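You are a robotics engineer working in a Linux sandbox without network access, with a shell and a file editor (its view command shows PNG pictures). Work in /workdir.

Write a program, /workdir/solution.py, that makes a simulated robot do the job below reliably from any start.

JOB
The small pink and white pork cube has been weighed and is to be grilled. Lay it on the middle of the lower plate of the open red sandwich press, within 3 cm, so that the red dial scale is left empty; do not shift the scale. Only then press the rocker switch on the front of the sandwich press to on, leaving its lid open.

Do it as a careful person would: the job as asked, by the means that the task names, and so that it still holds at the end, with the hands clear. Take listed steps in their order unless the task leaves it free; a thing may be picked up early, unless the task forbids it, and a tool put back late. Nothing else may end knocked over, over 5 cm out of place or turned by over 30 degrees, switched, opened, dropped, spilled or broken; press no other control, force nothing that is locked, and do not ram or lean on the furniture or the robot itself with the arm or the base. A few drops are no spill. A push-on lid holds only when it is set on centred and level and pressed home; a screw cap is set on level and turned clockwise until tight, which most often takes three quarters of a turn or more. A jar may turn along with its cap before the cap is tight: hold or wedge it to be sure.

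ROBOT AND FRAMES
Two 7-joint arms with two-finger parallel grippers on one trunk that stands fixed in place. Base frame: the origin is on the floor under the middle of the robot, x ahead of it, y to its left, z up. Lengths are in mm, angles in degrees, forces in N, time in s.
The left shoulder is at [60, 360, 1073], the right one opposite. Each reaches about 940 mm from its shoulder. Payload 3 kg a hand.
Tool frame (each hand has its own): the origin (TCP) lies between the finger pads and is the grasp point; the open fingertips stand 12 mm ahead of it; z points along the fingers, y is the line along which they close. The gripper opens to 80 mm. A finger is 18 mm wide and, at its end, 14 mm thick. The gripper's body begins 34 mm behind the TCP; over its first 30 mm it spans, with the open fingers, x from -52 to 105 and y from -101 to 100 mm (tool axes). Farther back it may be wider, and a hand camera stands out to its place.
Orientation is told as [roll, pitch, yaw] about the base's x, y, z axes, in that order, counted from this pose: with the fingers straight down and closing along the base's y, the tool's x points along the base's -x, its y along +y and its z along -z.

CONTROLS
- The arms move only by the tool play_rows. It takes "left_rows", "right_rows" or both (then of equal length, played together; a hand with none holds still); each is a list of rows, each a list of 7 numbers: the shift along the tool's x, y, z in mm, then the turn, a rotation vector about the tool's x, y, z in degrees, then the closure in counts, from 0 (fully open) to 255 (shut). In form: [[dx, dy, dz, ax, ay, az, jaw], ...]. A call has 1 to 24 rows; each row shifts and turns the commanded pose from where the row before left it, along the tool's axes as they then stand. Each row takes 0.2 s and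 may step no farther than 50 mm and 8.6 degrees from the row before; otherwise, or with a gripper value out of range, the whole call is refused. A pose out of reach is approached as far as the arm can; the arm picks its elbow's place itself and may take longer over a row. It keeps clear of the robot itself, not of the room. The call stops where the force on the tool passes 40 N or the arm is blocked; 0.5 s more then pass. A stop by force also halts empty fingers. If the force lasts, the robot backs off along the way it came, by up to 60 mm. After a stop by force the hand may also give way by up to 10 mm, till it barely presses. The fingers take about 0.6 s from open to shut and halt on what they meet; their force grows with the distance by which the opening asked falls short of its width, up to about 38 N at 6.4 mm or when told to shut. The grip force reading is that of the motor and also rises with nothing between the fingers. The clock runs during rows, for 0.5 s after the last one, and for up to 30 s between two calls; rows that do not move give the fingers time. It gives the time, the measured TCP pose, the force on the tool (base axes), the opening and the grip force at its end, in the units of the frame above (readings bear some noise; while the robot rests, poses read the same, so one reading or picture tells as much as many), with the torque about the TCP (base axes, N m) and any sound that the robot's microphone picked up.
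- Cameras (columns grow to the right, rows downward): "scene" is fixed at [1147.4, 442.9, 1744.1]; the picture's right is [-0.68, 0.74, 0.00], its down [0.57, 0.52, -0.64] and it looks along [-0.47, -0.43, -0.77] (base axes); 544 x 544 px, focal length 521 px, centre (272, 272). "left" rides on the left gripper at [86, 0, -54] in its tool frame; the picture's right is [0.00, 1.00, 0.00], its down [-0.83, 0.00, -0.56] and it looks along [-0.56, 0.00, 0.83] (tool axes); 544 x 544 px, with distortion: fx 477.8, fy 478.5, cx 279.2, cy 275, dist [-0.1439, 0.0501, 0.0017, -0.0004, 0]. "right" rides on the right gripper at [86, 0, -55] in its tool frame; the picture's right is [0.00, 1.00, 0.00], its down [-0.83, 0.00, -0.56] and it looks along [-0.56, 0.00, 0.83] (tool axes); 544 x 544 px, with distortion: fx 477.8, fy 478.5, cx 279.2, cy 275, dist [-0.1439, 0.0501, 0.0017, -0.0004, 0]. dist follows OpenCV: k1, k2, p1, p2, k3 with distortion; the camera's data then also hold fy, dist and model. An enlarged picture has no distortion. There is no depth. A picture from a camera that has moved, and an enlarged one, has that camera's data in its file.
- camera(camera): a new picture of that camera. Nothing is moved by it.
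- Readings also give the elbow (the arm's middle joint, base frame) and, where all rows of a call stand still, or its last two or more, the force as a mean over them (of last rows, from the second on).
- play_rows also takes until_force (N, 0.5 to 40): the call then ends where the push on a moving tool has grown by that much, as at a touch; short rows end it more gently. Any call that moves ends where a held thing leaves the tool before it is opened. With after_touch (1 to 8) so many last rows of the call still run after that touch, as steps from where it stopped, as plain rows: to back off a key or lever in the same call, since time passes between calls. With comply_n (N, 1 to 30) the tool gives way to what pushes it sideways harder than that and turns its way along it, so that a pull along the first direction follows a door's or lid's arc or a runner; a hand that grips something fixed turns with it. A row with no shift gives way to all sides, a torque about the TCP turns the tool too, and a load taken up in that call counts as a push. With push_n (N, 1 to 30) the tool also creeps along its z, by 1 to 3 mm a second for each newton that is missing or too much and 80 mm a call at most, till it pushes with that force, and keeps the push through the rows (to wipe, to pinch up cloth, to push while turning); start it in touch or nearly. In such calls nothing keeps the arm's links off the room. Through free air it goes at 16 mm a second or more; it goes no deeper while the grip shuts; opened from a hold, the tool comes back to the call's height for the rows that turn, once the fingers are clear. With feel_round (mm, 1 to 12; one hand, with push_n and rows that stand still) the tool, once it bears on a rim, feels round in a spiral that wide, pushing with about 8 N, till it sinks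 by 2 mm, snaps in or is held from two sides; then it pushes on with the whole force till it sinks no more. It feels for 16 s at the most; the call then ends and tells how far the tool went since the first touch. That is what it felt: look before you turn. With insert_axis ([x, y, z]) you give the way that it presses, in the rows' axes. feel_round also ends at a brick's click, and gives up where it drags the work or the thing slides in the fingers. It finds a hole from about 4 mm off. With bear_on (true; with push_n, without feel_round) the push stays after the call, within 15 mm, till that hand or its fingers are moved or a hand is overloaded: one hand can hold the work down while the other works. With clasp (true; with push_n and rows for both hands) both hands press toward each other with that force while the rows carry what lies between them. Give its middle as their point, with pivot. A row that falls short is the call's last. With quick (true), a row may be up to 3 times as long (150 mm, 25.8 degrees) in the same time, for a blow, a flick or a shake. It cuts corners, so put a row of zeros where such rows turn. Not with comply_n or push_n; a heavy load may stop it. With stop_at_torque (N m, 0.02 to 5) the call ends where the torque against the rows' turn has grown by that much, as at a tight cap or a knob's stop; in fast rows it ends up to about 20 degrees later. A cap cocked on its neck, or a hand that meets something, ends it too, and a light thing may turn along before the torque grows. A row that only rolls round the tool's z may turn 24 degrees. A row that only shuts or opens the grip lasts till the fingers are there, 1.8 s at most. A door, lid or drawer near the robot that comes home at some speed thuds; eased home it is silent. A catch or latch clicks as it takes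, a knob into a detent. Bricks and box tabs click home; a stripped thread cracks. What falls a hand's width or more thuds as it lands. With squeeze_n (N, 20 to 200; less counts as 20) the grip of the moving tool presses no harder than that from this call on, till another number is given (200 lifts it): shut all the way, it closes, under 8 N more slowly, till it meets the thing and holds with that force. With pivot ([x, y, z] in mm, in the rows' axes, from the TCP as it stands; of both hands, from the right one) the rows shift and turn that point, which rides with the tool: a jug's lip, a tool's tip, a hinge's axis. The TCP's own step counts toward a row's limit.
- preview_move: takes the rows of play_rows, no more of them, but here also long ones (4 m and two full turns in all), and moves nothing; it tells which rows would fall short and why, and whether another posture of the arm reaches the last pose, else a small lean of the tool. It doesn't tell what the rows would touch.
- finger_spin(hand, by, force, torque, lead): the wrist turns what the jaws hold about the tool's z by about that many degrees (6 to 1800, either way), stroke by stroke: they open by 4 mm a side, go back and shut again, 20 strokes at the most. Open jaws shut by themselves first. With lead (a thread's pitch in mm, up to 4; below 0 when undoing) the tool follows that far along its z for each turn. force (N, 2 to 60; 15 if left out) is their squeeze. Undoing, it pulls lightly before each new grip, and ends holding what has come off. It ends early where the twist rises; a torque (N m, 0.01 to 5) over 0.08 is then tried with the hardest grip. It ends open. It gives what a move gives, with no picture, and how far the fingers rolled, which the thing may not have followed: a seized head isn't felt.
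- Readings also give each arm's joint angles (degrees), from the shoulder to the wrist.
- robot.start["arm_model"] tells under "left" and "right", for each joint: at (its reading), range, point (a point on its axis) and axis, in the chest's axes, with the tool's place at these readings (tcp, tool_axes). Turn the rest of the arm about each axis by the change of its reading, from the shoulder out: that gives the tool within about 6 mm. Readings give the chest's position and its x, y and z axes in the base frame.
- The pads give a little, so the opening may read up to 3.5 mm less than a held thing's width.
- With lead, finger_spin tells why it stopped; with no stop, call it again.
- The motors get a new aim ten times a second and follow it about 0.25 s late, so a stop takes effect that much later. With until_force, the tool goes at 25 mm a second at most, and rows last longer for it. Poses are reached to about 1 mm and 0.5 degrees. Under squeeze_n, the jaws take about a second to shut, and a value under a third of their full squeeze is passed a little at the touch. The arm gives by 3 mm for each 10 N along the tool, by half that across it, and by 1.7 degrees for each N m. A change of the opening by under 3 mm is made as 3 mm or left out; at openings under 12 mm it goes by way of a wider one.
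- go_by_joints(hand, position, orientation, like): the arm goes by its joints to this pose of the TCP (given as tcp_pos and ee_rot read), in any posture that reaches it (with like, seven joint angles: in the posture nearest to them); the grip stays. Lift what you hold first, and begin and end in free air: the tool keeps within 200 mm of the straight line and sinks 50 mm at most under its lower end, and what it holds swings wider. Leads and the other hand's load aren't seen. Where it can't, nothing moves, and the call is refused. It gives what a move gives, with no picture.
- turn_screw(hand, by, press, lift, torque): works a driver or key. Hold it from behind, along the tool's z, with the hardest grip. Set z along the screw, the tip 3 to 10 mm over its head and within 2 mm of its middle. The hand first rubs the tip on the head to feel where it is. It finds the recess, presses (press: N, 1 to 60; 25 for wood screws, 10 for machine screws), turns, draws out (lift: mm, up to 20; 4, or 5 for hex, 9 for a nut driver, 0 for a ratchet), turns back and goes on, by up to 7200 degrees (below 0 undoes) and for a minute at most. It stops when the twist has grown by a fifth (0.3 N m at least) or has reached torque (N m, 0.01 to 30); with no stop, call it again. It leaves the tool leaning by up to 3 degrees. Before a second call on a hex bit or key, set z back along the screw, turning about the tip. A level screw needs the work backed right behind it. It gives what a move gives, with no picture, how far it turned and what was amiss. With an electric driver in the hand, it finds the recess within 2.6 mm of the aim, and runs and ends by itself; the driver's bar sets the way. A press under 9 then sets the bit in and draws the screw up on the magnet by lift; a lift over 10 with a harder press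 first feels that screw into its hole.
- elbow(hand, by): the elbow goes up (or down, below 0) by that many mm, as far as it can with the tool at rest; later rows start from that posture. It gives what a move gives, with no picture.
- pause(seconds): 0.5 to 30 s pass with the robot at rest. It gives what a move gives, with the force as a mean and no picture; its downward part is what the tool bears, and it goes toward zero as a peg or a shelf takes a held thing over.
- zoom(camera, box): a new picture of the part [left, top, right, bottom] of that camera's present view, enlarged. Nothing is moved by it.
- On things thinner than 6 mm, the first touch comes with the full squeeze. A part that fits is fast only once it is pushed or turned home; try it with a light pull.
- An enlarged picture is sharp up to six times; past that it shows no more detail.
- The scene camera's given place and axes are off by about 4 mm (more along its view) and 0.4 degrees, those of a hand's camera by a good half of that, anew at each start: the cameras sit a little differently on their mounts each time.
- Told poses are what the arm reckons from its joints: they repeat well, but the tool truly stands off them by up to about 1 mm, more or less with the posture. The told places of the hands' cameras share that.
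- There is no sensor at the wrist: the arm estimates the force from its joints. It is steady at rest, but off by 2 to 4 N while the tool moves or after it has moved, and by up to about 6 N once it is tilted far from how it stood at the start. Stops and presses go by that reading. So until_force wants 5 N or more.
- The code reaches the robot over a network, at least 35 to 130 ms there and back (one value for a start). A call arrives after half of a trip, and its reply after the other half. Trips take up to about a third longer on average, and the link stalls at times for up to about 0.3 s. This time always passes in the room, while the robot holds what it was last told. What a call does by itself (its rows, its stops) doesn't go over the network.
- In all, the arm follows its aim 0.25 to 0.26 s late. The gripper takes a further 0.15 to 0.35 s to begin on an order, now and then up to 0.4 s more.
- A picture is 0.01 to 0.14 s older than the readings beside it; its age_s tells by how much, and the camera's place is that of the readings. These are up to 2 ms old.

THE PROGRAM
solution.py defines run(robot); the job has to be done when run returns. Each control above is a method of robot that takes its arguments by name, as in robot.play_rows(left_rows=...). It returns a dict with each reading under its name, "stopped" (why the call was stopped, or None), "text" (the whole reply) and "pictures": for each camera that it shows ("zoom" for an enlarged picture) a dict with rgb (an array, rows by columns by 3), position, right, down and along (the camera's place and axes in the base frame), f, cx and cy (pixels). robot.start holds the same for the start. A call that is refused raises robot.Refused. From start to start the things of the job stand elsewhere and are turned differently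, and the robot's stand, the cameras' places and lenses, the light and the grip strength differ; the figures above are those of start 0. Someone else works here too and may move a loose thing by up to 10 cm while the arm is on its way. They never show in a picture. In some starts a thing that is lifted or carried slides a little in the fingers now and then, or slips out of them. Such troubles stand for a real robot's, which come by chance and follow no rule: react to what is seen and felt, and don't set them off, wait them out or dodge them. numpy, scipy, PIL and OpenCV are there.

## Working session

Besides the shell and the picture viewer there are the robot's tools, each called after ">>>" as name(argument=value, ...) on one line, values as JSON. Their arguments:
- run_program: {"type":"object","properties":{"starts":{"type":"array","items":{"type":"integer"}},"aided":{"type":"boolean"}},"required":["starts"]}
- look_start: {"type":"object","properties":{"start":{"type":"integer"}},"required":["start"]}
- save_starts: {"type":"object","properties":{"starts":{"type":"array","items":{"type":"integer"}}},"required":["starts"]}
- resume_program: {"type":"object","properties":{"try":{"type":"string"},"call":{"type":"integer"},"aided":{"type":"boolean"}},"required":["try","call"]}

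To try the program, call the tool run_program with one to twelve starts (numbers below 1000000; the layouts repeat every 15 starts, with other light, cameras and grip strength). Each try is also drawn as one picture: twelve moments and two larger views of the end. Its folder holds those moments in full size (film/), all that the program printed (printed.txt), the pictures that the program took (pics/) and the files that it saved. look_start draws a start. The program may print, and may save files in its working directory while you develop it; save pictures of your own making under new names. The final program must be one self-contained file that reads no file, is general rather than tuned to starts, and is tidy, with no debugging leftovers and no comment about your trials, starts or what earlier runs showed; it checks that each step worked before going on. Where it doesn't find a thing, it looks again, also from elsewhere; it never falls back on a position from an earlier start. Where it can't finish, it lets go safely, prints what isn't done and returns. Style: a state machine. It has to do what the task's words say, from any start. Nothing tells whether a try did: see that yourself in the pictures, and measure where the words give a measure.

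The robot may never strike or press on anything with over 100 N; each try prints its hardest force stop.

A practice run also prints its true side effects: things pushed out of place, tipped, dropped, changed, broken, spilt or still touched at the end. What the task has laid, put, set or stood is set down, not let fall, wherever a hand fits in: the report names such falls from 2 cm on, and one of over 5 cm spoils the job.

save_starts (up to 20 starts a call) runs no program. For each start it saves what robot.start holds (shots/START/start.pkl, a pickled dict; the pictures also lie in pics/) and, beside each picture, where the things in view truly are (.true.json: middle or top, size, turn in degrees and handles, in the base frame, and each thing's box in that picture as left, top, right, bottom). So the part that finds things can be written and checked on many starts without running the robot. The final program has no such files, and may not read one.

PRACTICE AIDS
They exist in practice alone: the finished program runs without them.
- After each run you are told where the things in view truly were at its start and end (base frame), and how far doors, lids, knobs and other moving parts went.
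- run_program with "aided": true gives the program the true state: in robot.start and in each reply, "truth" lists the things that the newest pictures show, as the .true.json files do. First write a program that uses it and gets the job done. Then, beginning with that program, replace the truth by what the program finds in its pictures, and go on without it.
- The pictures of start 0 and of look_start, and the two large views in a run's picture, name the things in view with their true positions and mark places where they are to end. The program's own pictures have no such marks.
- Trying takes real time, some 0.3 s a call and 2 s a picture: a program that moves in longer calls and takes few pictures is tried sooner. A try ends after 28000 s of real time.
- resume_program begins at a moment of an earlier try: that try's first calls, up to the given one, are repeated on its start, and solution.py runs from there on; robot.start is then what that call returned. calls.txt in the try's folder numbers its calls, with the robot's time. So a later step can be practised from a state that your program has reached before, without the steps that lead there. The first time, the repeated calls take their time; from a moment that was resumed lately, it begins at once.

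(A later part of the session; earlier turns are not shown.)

>>> run_program(starts=[197,198,199,200,201,202,203,204,205,206,207,208])

```text
start 197: the program ran to its end; ended at 82 s after 40 calls; force stops 0; side effects: none; picture: runs/031_start197/film.png
truly, at the start (base frame, mm): pork cube middle [701.0, -183.0, 1093.0], turned -170.0 degrees; second sandwich press plate top [839.0, 190.0, 938.0], turned -90.0 degrees; sandwich press switch middle [719.0, 80.0, 908.0], turned to -7.0 degrees (shut -7.0, open 7.0); dial scale middle [698.0, -184.0, 962.0], turned -80.0 degrees; scale pan middle [701.0, -183.0, 1080.0], slid to 0.2 (shut -3.0, open 24.0)
truly, at the end (base frame, mm): pork cube middle [839.0, 191.0, 950.0], turned -172.0 degrees; second sandwich press plate top [839.0, 190.0, 938.0], turned -90.0 degrees; sandwich press switch middle [719.0, 80.0, 907.0], turned to 7.0 degrees (shut -7.0, open 7.0); dial scale middle [698.0, -184.0, 962.0], turned -80.0 degrees; scale pan middle [701.0, -183.0, 1081.0], slid to -0.0 (shut -3.0, open 24.0)
truly, parts that move: sandwich press switch turns from -7 (shut) to 7 (open) degrees: -7 at the start, -7 to 7 on the way, 7 at the end; scale pan slides from -3 (shut) to 24 (open) mm: 0.2 at the start, -0 to 1.2 on the way, -0 at the end; radio volume knob turns from 0 (shut) to 270 (open) degrees: 0 at the start, 0 to 0 on the way, 0 at the end; radio tuning knob turns from 0 (shut) to 270 (open) degrees: 0 at the start, 0 to 0 on the way, 0 at the end; battery drawer slides from 0 (shut) to 370 (open) mm: 0 at the start, 0 to 0 on the way, 0 at the end; sandwich press plate turns from 0 (shut) to 100 (open) degrees: 100 at the start, 100 to 100 on the way, 100 at the end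; game drawer slides from 0 (shut) to 370 (open) mm: 0 at the start, 0 to 0 on the way, 0 at the end; right cake case door slides from 0 (shut) to 240 (open) mm: 0 at the start, 0 to 0 on the way, 0 at the end
Done: the cube lies on the middle of the plate and the press is on.

start 198: the program ran to its end; ended at 162 s after 71 calls; force stops 0; side effects: none; picture: runs/031_start198/film.png
truly, at the start (base frame, mm): pork cube middle [746.0, -190.0, 1093.0], turned -178.0 degrees; second sandwich press plate top [889.0, 140.0, 938.0], turned -90.0 degrees; sandwich press switch middle [769.0, 30.0, 908.0], turned to -7.0 degrees (shut -7.0, open 7.0); dial scale middle [743.0, -190.0, 962.0], turned -88.0 degrees; scale pan middle [746.0, -190.0, 1080.0], slid to 0.2 (shut -3.0, open 24.0)
truly, at the end (base frame, mm): pork cube middle [888.0, 141.0, 950.0], turned 165.0 degrees; second sandwich press plate top [889.0, 140.0, 938.0], turned -90.0 degrees; sandwich press switch middle [769.0, 30.0, 907.0], turned to 7.0 degrees (shut -7.0, open 7.0); dial scale middle [743.0, -190.0, 962.0], turned -88.0 degrees; scale pan middle [746.0, -190.0, 1081.0], slid to 0.0 (shut -3.0, open 24.0)
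truly, parts that move: sandwich press switch turns from -7 (shut) to 7 (open) degrees: -7 at the start, -7 to 7 on the way, 7 at the end; scale pan slides from -3 (shut) to 24 (open) mm: 0.2 at the start, -0 to 0.5 on the way, 0 at the end; radio volume knob turns from 0 (shut) to 270 (open) degrees: 0 at the start, 0 to 0 on the way, 0 at the end; radio tuning knob turns from 0 (shut) to 270 (open) degrees: 0 at the start, 0 to 0 on the way, 0 at the end; battery drawer slides from 0 (shut) to 370 (open) mm: 0 at the start, 0 to 0 on the way, 0 at the end; sandwich press plate turns from 0 (shut) to 100 (open) degrees: 100 at the start, 100 to 100 on the way, 100 at the end; game drawer slides from 0 (shut) to 370 (open) mm: 0 at the start, 0 to 0 on the way, 0 at the end; receipt drawer slides from 0 (shut) to 370 (open) mm: 0 at the start, 0 to 0 on the way, 0 at the end
Done: the cube lies on the middle of the plate and the press is on.

start 199: the program ran to its end; ended at 88 s after 46 calls; force stops 0; side effects: none; picture: runs/031_start199/film.png
truly, at the start (base frame, mm): pork cube middle [826.0, -110.0, 1093.0], turned -106.0 degrees; second sandwich press plate top [889.0, 190.0, 938.0], turned -90.0 degrees; sandwich press switch middle [769.0, 80.0, 908.0], turned to -7.0 degrees (shut -7.0, open 7.0); dial scale middle [825.0, -113.0, 962.0], turned -16.0 degrees; right cake case door middle [838.0, 570.0, 1060.0], slid to 0.0 (shut 0.0, open 240.0); scale pan middle [826.0, -110.0, 1080.0], slid to 0.2 (shut -3.0, open 24.0)
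truly, at the end (base frame, mm): pork cube middle [891.0, 192.0, 950.0], turned -102.0 degrees; second sandwich press plate top [889.0, 190.0, 938.0], turned -90.0 degrees; sandwich press switch middle [769.0, 80.0, 907.0], turned to 7.0 degrees (shut -7.0, open 7.0); dial scale middle [825.0, -113.0, 962.0], turned -16.0 degrees
truly, parts that move: sandwich press switch turns from -7 (shut) to 7 (open) degrees: -7 at the start, -7 to 7 on the way, 7 at the end; right cake case door slides from 0 (shut) to 240 (open) mm: 0 at the start, 0 to 0 on the way, 0 at the end; scale pan slides from -3 (shut) to 24 (open) mm: 0.2 at the start, -0 to 0.3 on the way, -0 at the end; sandwich press plate turns from 0 (shut) to 100 (open) degrees: 100 at the start, 100 to 100 on the way, 100 at the end; radio volume knob turns from 0 (shut) to 270 (open) degrees: 0 at the start, 0 to 0 on the way, 0 at the end; radio tuning knob turns from 0 (shut) to 270 (open) degrees: 0 at the start, 0 to 0 on the way, 0 at the end; battery drawer slides from 0 (shut) to 370 (open) mm: 0 at the start, 0 to 0 on the way, 0 at the end; game drawer slides from 0 (shut) to 370 (open) mm: 0 at the start, 0 to 0 on the way, 0 at the end
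Done: the cube lies on the middle of the plate and the press is on.

start 200: the program ran to its end; ended at 148 s after 70 calls; force stops 0; side effects: none; picture: runs/031_start200/film.png
truly, at the start (base frame, mm): pork cube middle [657.0, -267.0, 1093.0], turned -44.0 degrees; second sandwich press plate top [839.0, 90.0, 938.0], turned -90.0 degrees; sandwich press switch middle [719.0, -20.0, 908.0], turned to -7.0 degrees (shut -7.0, open 7.0); dial scale middle [659.0, -269.0, 962.0], turned 47.0 degrees; scale pan middle [657.0, -267.0, 1080.0], slid to 0.2 (shut -3.0, open 24.0)
truly, at the end (base frame, mm): pork cube middle [839.0, 90.0, 950.0], turned -19.0 degrees; second sandwich press plate top [839.0, 90.0, 938.0], turned -90.0 degrees; sandwich press switch middle [719.0, -20.0, 907.0], turned to 7.0 degrees (shut -7.0, open 7.0); dial scale middle [659.0, -269.0, 962.0], turned 46.0 degrees; scale pan middle [657.0, -267.0, 1081.0], slid to 0.0 (shut -3.0, open 24.0)
truly, parts that move: sandwich press switch turns from -7 (shut) to 7 (open) degrees: -7 at the start, -7 to 7 on the way, 7 at the end; scale pan slides from -3 (shut) to 24 (open) mm: 0.2 at the start, 0 to 0.2 on the way, 0 at the end; radio volume knob turns from 0 (shut) to 270 (open) degrees: 0 at the start, 0 to 0 on the way, 0 at the end; radio tuning knob turns from 0 (shut) to 270 (open) degrees: 0 at the start, 0 to 0 on the way, 0 at the end; battery drawer slides from 0 (shut) to 370 (open) mm: 0 at the start, 0 to 0 on the way, 0 at the end; sandwich press plate turns from 0 (shut) to 100 (open) degrees: 100 at the start, 100 to 100 on the way, 100 at the end; game drawer slides from 0 (shut) to 370 (open) mm: 0 at the start, 0 to 0 on the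 way, 0 at the end; receipt drawer slides from 0 (shut) to 370 (open) mm: 0 at the start, 0 to 0 on the way, 0 at the end
Trouble in 'carry': the left arm was stopped: stopped in row 8 (left hand): the held thing left the tool; the commanded pose is now the measured one.
Trouble in 'carry': the left arm was stopped: stopped in row 5 (left hand): the held thing left the tool; the commanded pose is now the measured one.
Done: the cube lies on the middle of the plate and the press is on.

start 201: the program ran to its end; ended at 83 s after 44 calls; force stops 0; side effects: none; picture: runs/031_start201/film.png
truly, at the start (base frame, mm): pork cube middle [777.0, -84.0, 1093.0], turned 64.0 degrees; second sandwich press plate top [839.0, 190.0, 938.0], turned -90.0 degrees; sandwich press switch middle [719.0, 80.0, 908.0], turned to -7.0 degrees (shut -7.0, open 7.0); dial scale middle [778.0, -82.0, 962.0], turned 154.0 degrees; scale pan middle [777.0, -84.0, 1080.0], slid to 0.2 (shut -3.0, open 24.0)
truly, at the end (base frame, mm): pork cube middle [838.0, 191.0, 950.0], turned 78.0 degrees; second sandwich press plate top [839.0, 190.0, 938.0], turned -90.0 degrees; sandwich press switch middle [719.0, 80.0, 907.0], turned to 7.0 degrees (shut -7.0, open 7.0); dial scale middle [778.0, -82.0, 962.0], turned 154.0 degrees
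truly, parts that move: sandwich press switch turns from -7 (shut) to 7 (open) degrees: -7 at the start, -7 to 7 on the way, 7 at the end; scale pan slides from -3 (shut) to 24 (open) mm: 0.2 at the start, -0 to 0.4 on the way, -0 at the end; sandwich press plate turns from 0 (shut) to 100 (open) degrees: 100 at the start, 100 to 100 on the way, 100 at the end; radio volume knob turns from 0 (shut) to 270 (open) degrees: 0 at the start, 0 to 0 on the way, 0 at the end; radio tuning knob turns from 0 (shut) to 270 (open) degrees: 0 at the start, 0 to 0 on the way, 0 at the end; game drawer slides from 0 (shut) to 370 (open) mm: 0 at the start, 0 to 0 on the way, 0 at the end; battery drawer slides from 0 (shut) to 370 (open) mm: 0 at the start, 0 to 0 on the way, 0 at the end; receipt drawer slides from 0 (shut) to 370 (open) mm: 0 at the start, 0 to 0 on the way, 0 at the end
Done: the cube lies on the middle of the plate and the press is on.

start 202: the program ran to its end; ended at 156 s after 78 calls; force stops 0; side effects: none; picture: runs/031_start202/film.png
truly, at the start (base frame, mm): pork cube middle [824.0, -159.0, 1093.0], turned -96.0 degrees; second sandwich press plate top [839.0, 140.0, 938.0], turned -90.0 degrees; sandwich press switch middle [719.0, 30.0, 908.0], turned to -7.0 degrees (shut -7.0, open 7.0); dial scale middle [824.0, -162.0, 962.0], turned -6.0 degrees; scale pan middle [824.0, -159.0, 1080.0], slid to 0.2 (shut -3.0, open 24.0); calculator middle [660.0, -420.0, 890.0], turned -80.0 degrees
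truly, at the end (base frame, mm): pork cube middle [840.0, 139.0, 950.0], turned -106.0 degrees; second sandwich press plate top [839.0, 140.0, 938.0], turned -90.0 degrees; sandwich press switch middle [719.0, 30.0, 907.0], turned to 7.0 degrees (shut -7.0, open 7.0); dial scale middle [824.0, -162.0, 962.0], turned -6.0 degrees
truly, parts that move: sandwich press switch turns from -7 (shut) to 7 (open) degrees: -7 at the start, -7 to 7 on the way, 7 at the end; scale pan slides from -3 (shut) to 24 (open) mm: 0.2 at the start, 0 to 0.3 on the way, 0 at the end; radio volume knob turns from 0 (shut) to 270 (open) degrees: 0 at the start, 0 to 0 on the way, 0 at the end; radio tuning knob turns from 0 (shut) to 270 (open) degrees: 0 at the start, 0 to 0 on the way, 0 at the end; sandwich press plate turns from 0 (shut) to 100 (open) degrees: 100 at the start, 100 to 100 on the way, 100 at the end; battery drawer slides from 0 (shut) to 370 (open) mm: 0 at the start, 0 to 0 on the way, 0 at the end; game drawer slides from 0 (shut) to 370 (open) mm: 0 at the start, 0 to 0 on the way, 0 at the end; right cake case door slides from 0 (shut) to 240 (open) mm: 0 at the start, 0 to 0 on the way, 0 at the end
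Trouble in 'carry': the left arm was stopped: stopped in row 7 (left hand): the held thing left the tool; the commanded pose is now the measured one.
Done: the cube lies on the middle of the plate and the press is on.

start 203: the program ran to its end; ended at 133 s after 65 calls; force stops 0; side effects: none; picture: runs/031_start203/film.png
truly, at the start (base frame, mm): pork cube middle [844.0, -187.0, 1093.0], turned -137.0 degrees; second sandwich press plate top [889.0, 140.0, 938.0], turned -90.0 degrees; sandwich press switch middle [769.0, 30.0, 908.0], turned to -7.0 degrees (shut -7.0, open 7.0); dial scale middle [842.0, -189.0, 962.0], turned -47.0 degrees; scale pan middle [844.0, -187.0, 1080.0], slid to 0.2 (shut -3.0, open 24.0); calculator middle [710.0, -420.0, 890.0], turned -80.0 degrees; right cake case door middle [838.0, 520.0, 1060.0], slid to 0.0 (shut 0.0, open 240.0)
truly, at the end (base frame, mm): pork cube middle [886.0, 142.0, 950.0], turned -175.0 degrees; second sandwich press plate top [889.0, 140.0, 938.0], turned -90.0 degrees; sandwich press switch middle [769.0, 30.0, 907.0], turned to 7.0 degrees (shut -7.0, open 7.0); dial scale middle [842.0, -189.0, 962.0], turned -47.0 degrees
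truly, parts that move: sandwich press switch turns from -7 (shut) to 7 (open) degrees: -7 at the start, -7 to 7 on the way, 7 at the end; scale pan slides from -3 (shut) to 24 (open) mm: 0.2 at the start, 0 to 0.3 on the way, 0 at the end; right cake case door slides from 0 (shut) to 240 (open) mm: 0 at the start, 0 to 0 on the way, 0 at the end; radio volume knob turns from 0 (shut) to 270 (open) degrees: 0 at the start, 0 to 0 on the way, 0 at the end; radio tuning knob turns from 0 (shut) to 270 (open) degrees: 0 at the start, 0 to 0 on the way, 0 at the end; sandwich press plate turns from 0 (shut) to 100 (open) degrees: 100 at the start, 100 to 100 on the way, 100 at the end; battery drawer slides from 0 (shut) to 370 (open) mm: 0 at the start, 0 to 0 on the way, 0 at the end; game drawer slides from 0 (shut) to 370 (open) mm: 0 at the start, 0 to 0 on the way, 0 at the end
The cube isn't seen between the fingers; aiming again.
Done: the cube lies on the middle of the plate and the press is on.

start 204: the program ran to its end; ended at 85 s after 43 calls; force stops 0; side effects: none; picture: runs/031_start204/film.png
truly, at the start (base frame, mm): pork cube middle [638.0, -159.0, 1093.0], turned -90.0 degrees; second sandwich press plate top [839.0, 190.0, 938.0], turned -90.0 degrees; sandwich press switch middle [719.0, 80.0, 908.0], turned to -7.0 degrees (shut -7.0, open 7.0); dial scale middle [638.0, -162.0, 962.0], turned 0.0 degrees; scale pan middle [638.0, -159.0, 1080.0], slid to 0.2 (shut -3.0, open 24.0); right cake case door middle [788.0, 570.0, 1060.0], slid to 0.0 (shut 0.0, open 240.0); steamed cake middle [905.0, 500.0, 1070.0], turned -90.0 degrees
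truly, at the end (base frame, mm): pork cube middle [838.0, 190.0, 950.0], turned -102.0 degrees; second sandwich press plate top [839.0, 190.0, 938.0], turned -90.0 degrees; sandwich press switch middle [719.0, 80.0, 907.0], turned to 7.0 degrees (shut -7.0, open 7.0); dial scale middle [638.0, -162.0, 962.0], turned 0.0 degrees; scale pan middle [638.0, -159.0, 1081.0], slid to 0.0 (shut -3.0, open 24.0)
truly, parts that move: sandwich press switch turns from -7 (shut) to 7 (open) degrees: -7 at the start, -7 to 7 on the way, 7 at the end; scale pan slides from -3 (shut) to 24 (open) mm: 0.2 at the start, 0 to 0.3 on the way, 0 at the end; right cake case door slides from 0 (shut) to 240 (open) mm: 0 at the start, 0 to 0 on the way, 0 at the end; radio volume knob turns from 0 (shut) to 270 (open) degrees: 0 at the start, 0 to 0 on the way, 0 at the end; radio tuning knob turns from 0 (shut) to 270 (open) degrees: 0 at the start, 0 to 0 on the way, 0 at the end; battery drawer slides from 0 (shut) to 370 (open) mm: 0 at the start, 0 to 0 on the way, 0 at the end; sandwich press plate turns from 0 (shut) to 100 (open) degrees: 100 at the start, 100 to 100 on the way, 100 at the end; game drawer slides from 0 (shut) to 370 (open) mm: 0 at the start, 0 to 0 on the way, 0 at the end
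Done: the cube lies on the middle of the plate and the press is on.

start 205: the program ran to its end; ended at 113 s after 60 calls; force stops 0; side effects: none; picture: runs/031_start205/film.png
truly, at the start (base frame, mm): pork cube middle [738.0, -133.0, 1093.0], turned -109.0 degrees; second sandwich press plate top [839.0, 140.0, 938.0], turned -90.0 degrees; sandwich press switch middle [719.0, 30.0, 908.0], turned to -7.0 degrees (shut -7.0, open 7.0); dial scale middle [737.0, -135.0, 962.0], turned -19.0 degrees; scale pan middle [738.0, -133.0, 1080.0], slid to 0.2 (shut -3.0, open 24.0); right cake case door middle [788.0, 520.0, 1060.0], slid to 0.0 (shut 0.0, open 240.0)
truly, at the end (base frame, mm): pork cube middle [839.0, 142.0, 950.0], turned -106.0 degrees; second sandwich press plate top [839.0, 140.0, 938.0], turned -90.0 degrees; sandwich press switch middle [720.0, 29.0, 907.0], turned to 7.0 degrees (shut -7.0, open 7.0); dial scale middle [737.0, -135.0, 962.0], turned -19.0 degrees; scale pan middle [738.0, -133.0, 1081.0], slid to 0.0 (shut -3.0, open 24.0)
truly, parts that move: sandwich press switch turns from -7 (shut) to 7 (open) degrees: -7 at the start, -7 to 7 on the way, 7 at the end; scale pan slides from -3 (shut) to 24 (open) mm: 0.2 at the start, 0 to 0.2 on the way, 0 at the end; right cake case door slides from 0 (shut) to 240 (open) mm: 0 at the start, 0 to 0 on the way, 0 at the end; sandwich press plate turns from 0 (shut) to 100 (open) degrees: 100 at the start, 100 to 100 on the way, 100 at the end; radio volume knob turns from 0 (shut) to 270 (open) degrees: 0 at the start, 0 to 0 on the way, 0 at the end; radio tuning knob turns from 0 (shut) to 270 (open) degrees: 0 at the start, 0 to 0 on the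 way, 0 at the end; game drawer slides from 0 (shut) to 370 (open) mm: 0 at the start, 0 to 0 on the way, 0 at the end; battery drawer slides from 0 (shut) to 370 (open) mm: 0 at the start, 0 to 0 on the way, 0 at the end
Trouble in 'carry': the left arm was stopped: stopped in row 10 (left hand): the held thing left the tool; the commanded pose is now the measured one.
Done: the cube lies on the middle of the plate and the press is on.

start 206: the program ran to its end; ended at 94 s after 54 calls; force stops 0; side effects: none; picture: runs/031_start206/film.png
truly, at the start (base frame, mm): pork cube middle [639.0, -207.0, 1093.0], turned -163.0 degrees; second sandwich press plate top [839.0, 140.0, 938.0], turned -90.0 degrees; sandwich press switch middle [719.0, 30.0, 908.0], turned to -7.0 degrees (shut -7.0, open 7.0); dial scale middle [637.0, -208.0, 962.0], turned -73.0 degrees; scale pan middle [639.0, -207.0, 1080.0], slid to 0.2 (shut -3.0, open 24.0); calculator middle [660.0, -420.0, 890.0], turned -80.0 degrees
truly, at the end (base frame, mm): pork cube middle [840.0, 142.0, 950.0], turned -125.0 degrees; second sandwich press plate top [840.0, 139.0, 938.0], turned -89.0 degrees; sandwich press switch middle [721.0, 28.0, 907.0], turned to 7.0 degrees (shut -7.0, open 7.0); dial scale middle [637.0, -208.0, 962.0], turned -73.0 degrees; scale pan middle [639.0, -207.0, 1081.0], slid to 0.0 (shut -3.0, open 24.0)
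truly, parts that move: sandwich press switch turns from -7 (shut) to 7 (open) degrees: -7 at the start, -7 to 7 on the way, 7 at the end; scale pan slides from -3 (shut) to 24 (open) mm: 0.2 at the start, 0 to 0.2 on the way, 0 at the end; radio volume knob turns from 0 (shut) to 270 (open) degrees: 0 at the start, 0 to 0 on the way, 0 at the end; radio tuning knob turns from 0 (shut) to 270 (open) degrees: 0 at the start, 0 to 0 on the way, 0 at the end; battery drawer slides from 0 (shut) to 370 (open) mm: 0 at the start, 0 to 0 on the way, 0 at the end; game drawer slides from 0 (shut) to 370 (open) mm: 0 at the start, 0 to 0 on the way, 0 at the end; sandwich press plate turns from 0 (shut) to 100 (open) degrees: 100 at the start, 100 to 100 on the way, 100 at the end; right cake case door slides from 0 (shut) to 240 (open) mm: 0 at the start, 0 to 0 on the way, 0 at the end
The cube isn't seen between the fingers; aiming again.
Done: the cube lies on the middle of the plate and the press is on.

start 207: the program ran to its end; ended at 87 s after 45 calls; force stops 0; side effects: none; picture: runs/031_start207/film.png
truly, at the start (base frame, mm): pork cube middle [756.0, -144.0, 1093.0], turned 71.0 degrees; second sandwich press plate top [839.0, 140.0, 938.0], turned -90.0 degrees; sandwich press switch middle [719.0, 30.0, 908.0], turned to -7.0 degrees (shut -7.0, open 7.0); dial scale middle [757.0, -142.0, 962.0], turned 161.0 degrees; scale pan middle [756.0, -144.0, 1080.0], slid to 0.2 (shut -3.0, open 24.0); right cake case door middle [788.0, 520.0, 1060.0], slid to 0.0 (shut 0.0, open 240.0); steamed cake middle [905.0, 450.0, 1070.0], turned -90.0 degrees; steamed cake middle [905.0, 510.0, 1070.0], turned -90.0 degrees
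truly, at the end (base frame, mm): pork cube middle [841.0, 143.0, 950.0], turned 74.0 degrees; second sandwich press plate top [839.0, 140.0, 938.0], turned -90.0 degrees; sandwich press switch middle [719.0, 30.0, 907.0], turned to 7.0 degrees (shut -7.0, open 7.0); dial scale middle [757.0, -142.0, 962.0], turned 161.0 degrees; scale pan middle [756.0, -144.0, 1081.0], slid to 0.0 (shut -3.0, open 24.0)
truly, parts that move: sandwich press switch turns from -7 (shut) to 7 (open) degrees: -7 at the start, -7 to 7 on the way, 7 at the end; scale pan slides from -3 (shut) to 24 (open) mm: 0.2 at the start, 0 to 0.2 on the way, 0 at the end; right cake case door slides from 0 (shut) to 240 (open) mm: 0 at the start, 0 to 0 on the way, 0 at the end; sandwich press plate turns from 0 (shut) to 100 (open) degrees: 100 at the start, 100 to 100 on the way, 100 at the end; radio volume knob turns from 0 (shut) to 270 (open) degrees: 0 at the start, 0 to 0 on the way, 0 at the end; radio tuning knob turns from 0 (shut) to 270 (open) degrees: 0 at the start, 0 to 0 on the way, 0 at the end; game drawer slides from 0 (shut) to 370 (open) mm: 0 at the start, 0 to 0 on the way, 0 at the end; battery drawer slides from 0 (shut) to 370 (open) mm: 0 at the start, 0 to 0 on the way, 0 at the end
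Done: the cube lies on the middle of the plate and the press is on.

start 208: the program ran to its end; ended at 86 s after 45 calls; force stops 0; side effects: none; picture: runs/031_start208/film.png
truly, at the start (base frame, mm): pork cube middle [724.0, -96.0, 1093.0], turned 110.0 degrees; second sandwich press plate top [889.0, 190.0, 938.0], turned -90.0 degrees; sandwich press switch middle [769.0, 80.0, 908.0], turned to -7.0 degrees (shut -7.0, open 7.0); dial scale middle [723.0, -94.0, 962.0], turned -160.0 degrees; scale pan middle [724.0, -96.0, 1080.0], slid to 0.2 (shut -3.0, open 24.0)
truly, at the end (base frame, mm): pork cube middle [888.0, 189.0, 950.0], turned 149.0 degrees; second sandwich press plate top [889.0, 190.0, 938.0], turned -90.0 degrees; sandwich press switch middle [769.0, 80.0, 907.0], turned to 7.0 degrees (shut -7.0, open 7.0); dial scale middle [723.0, -94.0, 962.0], turned -160.0 degrees; scale pan middle [724.0, -96.0, 1081.0], slid to 0.0 (shut -3.0, open 24.0)
truly, parts that move: sandwich press switch turns from -7 (shut) to 7 (open) degrees: -7 at the start, -7 to 7 on the way, 7 at the end; scale pan slides from -3 (shut) to 24 (open) mm: 0.2 at the start, 0 to 0.4 on the way, 0 at the end; radio volume knob turns from 0 (shut) to 270 (open) degrees: 0 at the start, 0 to 0 on the way, 0 at the end; sandwich press plate turns from 0 (shut) to 100 (open) degrees: 100 at the start, 100 to 100 on the way, 100 at the end; radio tuning knob turns from 0 (shut) to 270 (open) degrees: 0 at the start, 0 to 0 on the way, 0 at the end; game drawer slides from 0 (shut) to 370 (open) mm: 0 at the start, 0 to 0 on the way, 0 at the end; battery drawer slides from 0 (shut) to 370 (open) mm: 0 at the start, 0 to 0 on the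 way, 0 at the end; receipt drawer slides from 0 (shut) to 370 (open) mm: 0 at the start, 0 to 0 on the way, 0 at the end
The cube isn't seen between the fingers; aiming again.
Done: the cube lies on the middle of the plate and the press is on.
```

```bash
cd /workdir && cmp solution.py dev/final_v7.py && echo unchanged && python3 - <<'EOF'
from PIL import Image, ImageDraw
S=range(197,209); W=Image.new('RGB',(4*400,3*400))
for i,s in enumerate(S):
    im=Image.open(f'runs/031_start{s}/film.png').convert('RGB').crop((120,600,520,1000))
    ImageDraw.Draw(im).text((6,6),str(s),fill=(0,255,255)); W.paste(im,(i%4*400,i//4*400))
W.save('dev/ends31.jpg',quality=88)
EOF
```

```text
unchanged
```

View /workdir/dev/ends31.jpg

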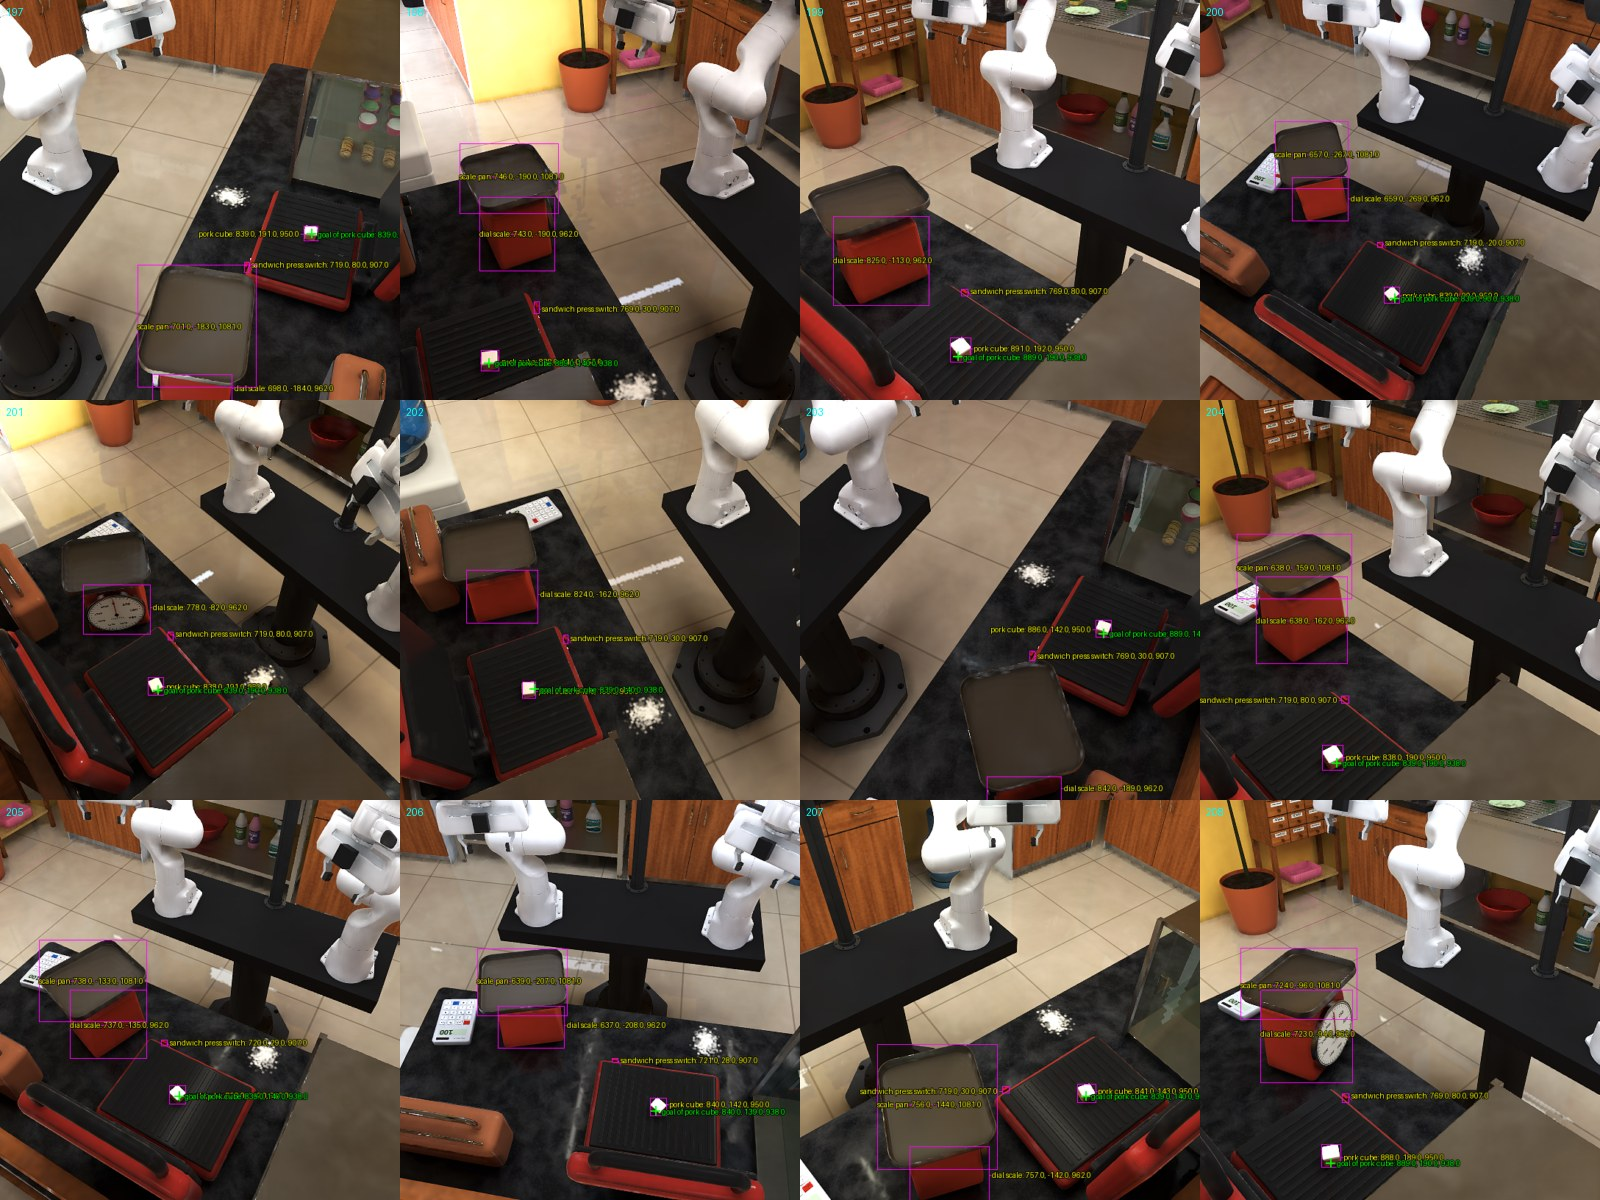

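```bash
cd /workdir && cmp solution.py dev/final_v7.py && echo identical && python3 -m py_compile solution.py && echo compiles && wc -l solution.py && grep -nE "open\(|pickle|imwrite|imread|truth|\.save\(" solution.py; grep -nE "^(import|from) " solution.py
```

```text
identical
compiles
1153 solution.py
7:import copy
8:from collections import Counter, defaultdict, namedtuple
9:from contextlib import suppress
10:from dataclasses import dataclass, replace
11:from functools import lru_cache
12:from itertools import islice, product
14:import cv2
15:import numpy as np
16:from scipy.optimize import minimize
17:from scipy.spatial.transform import Rotation
```

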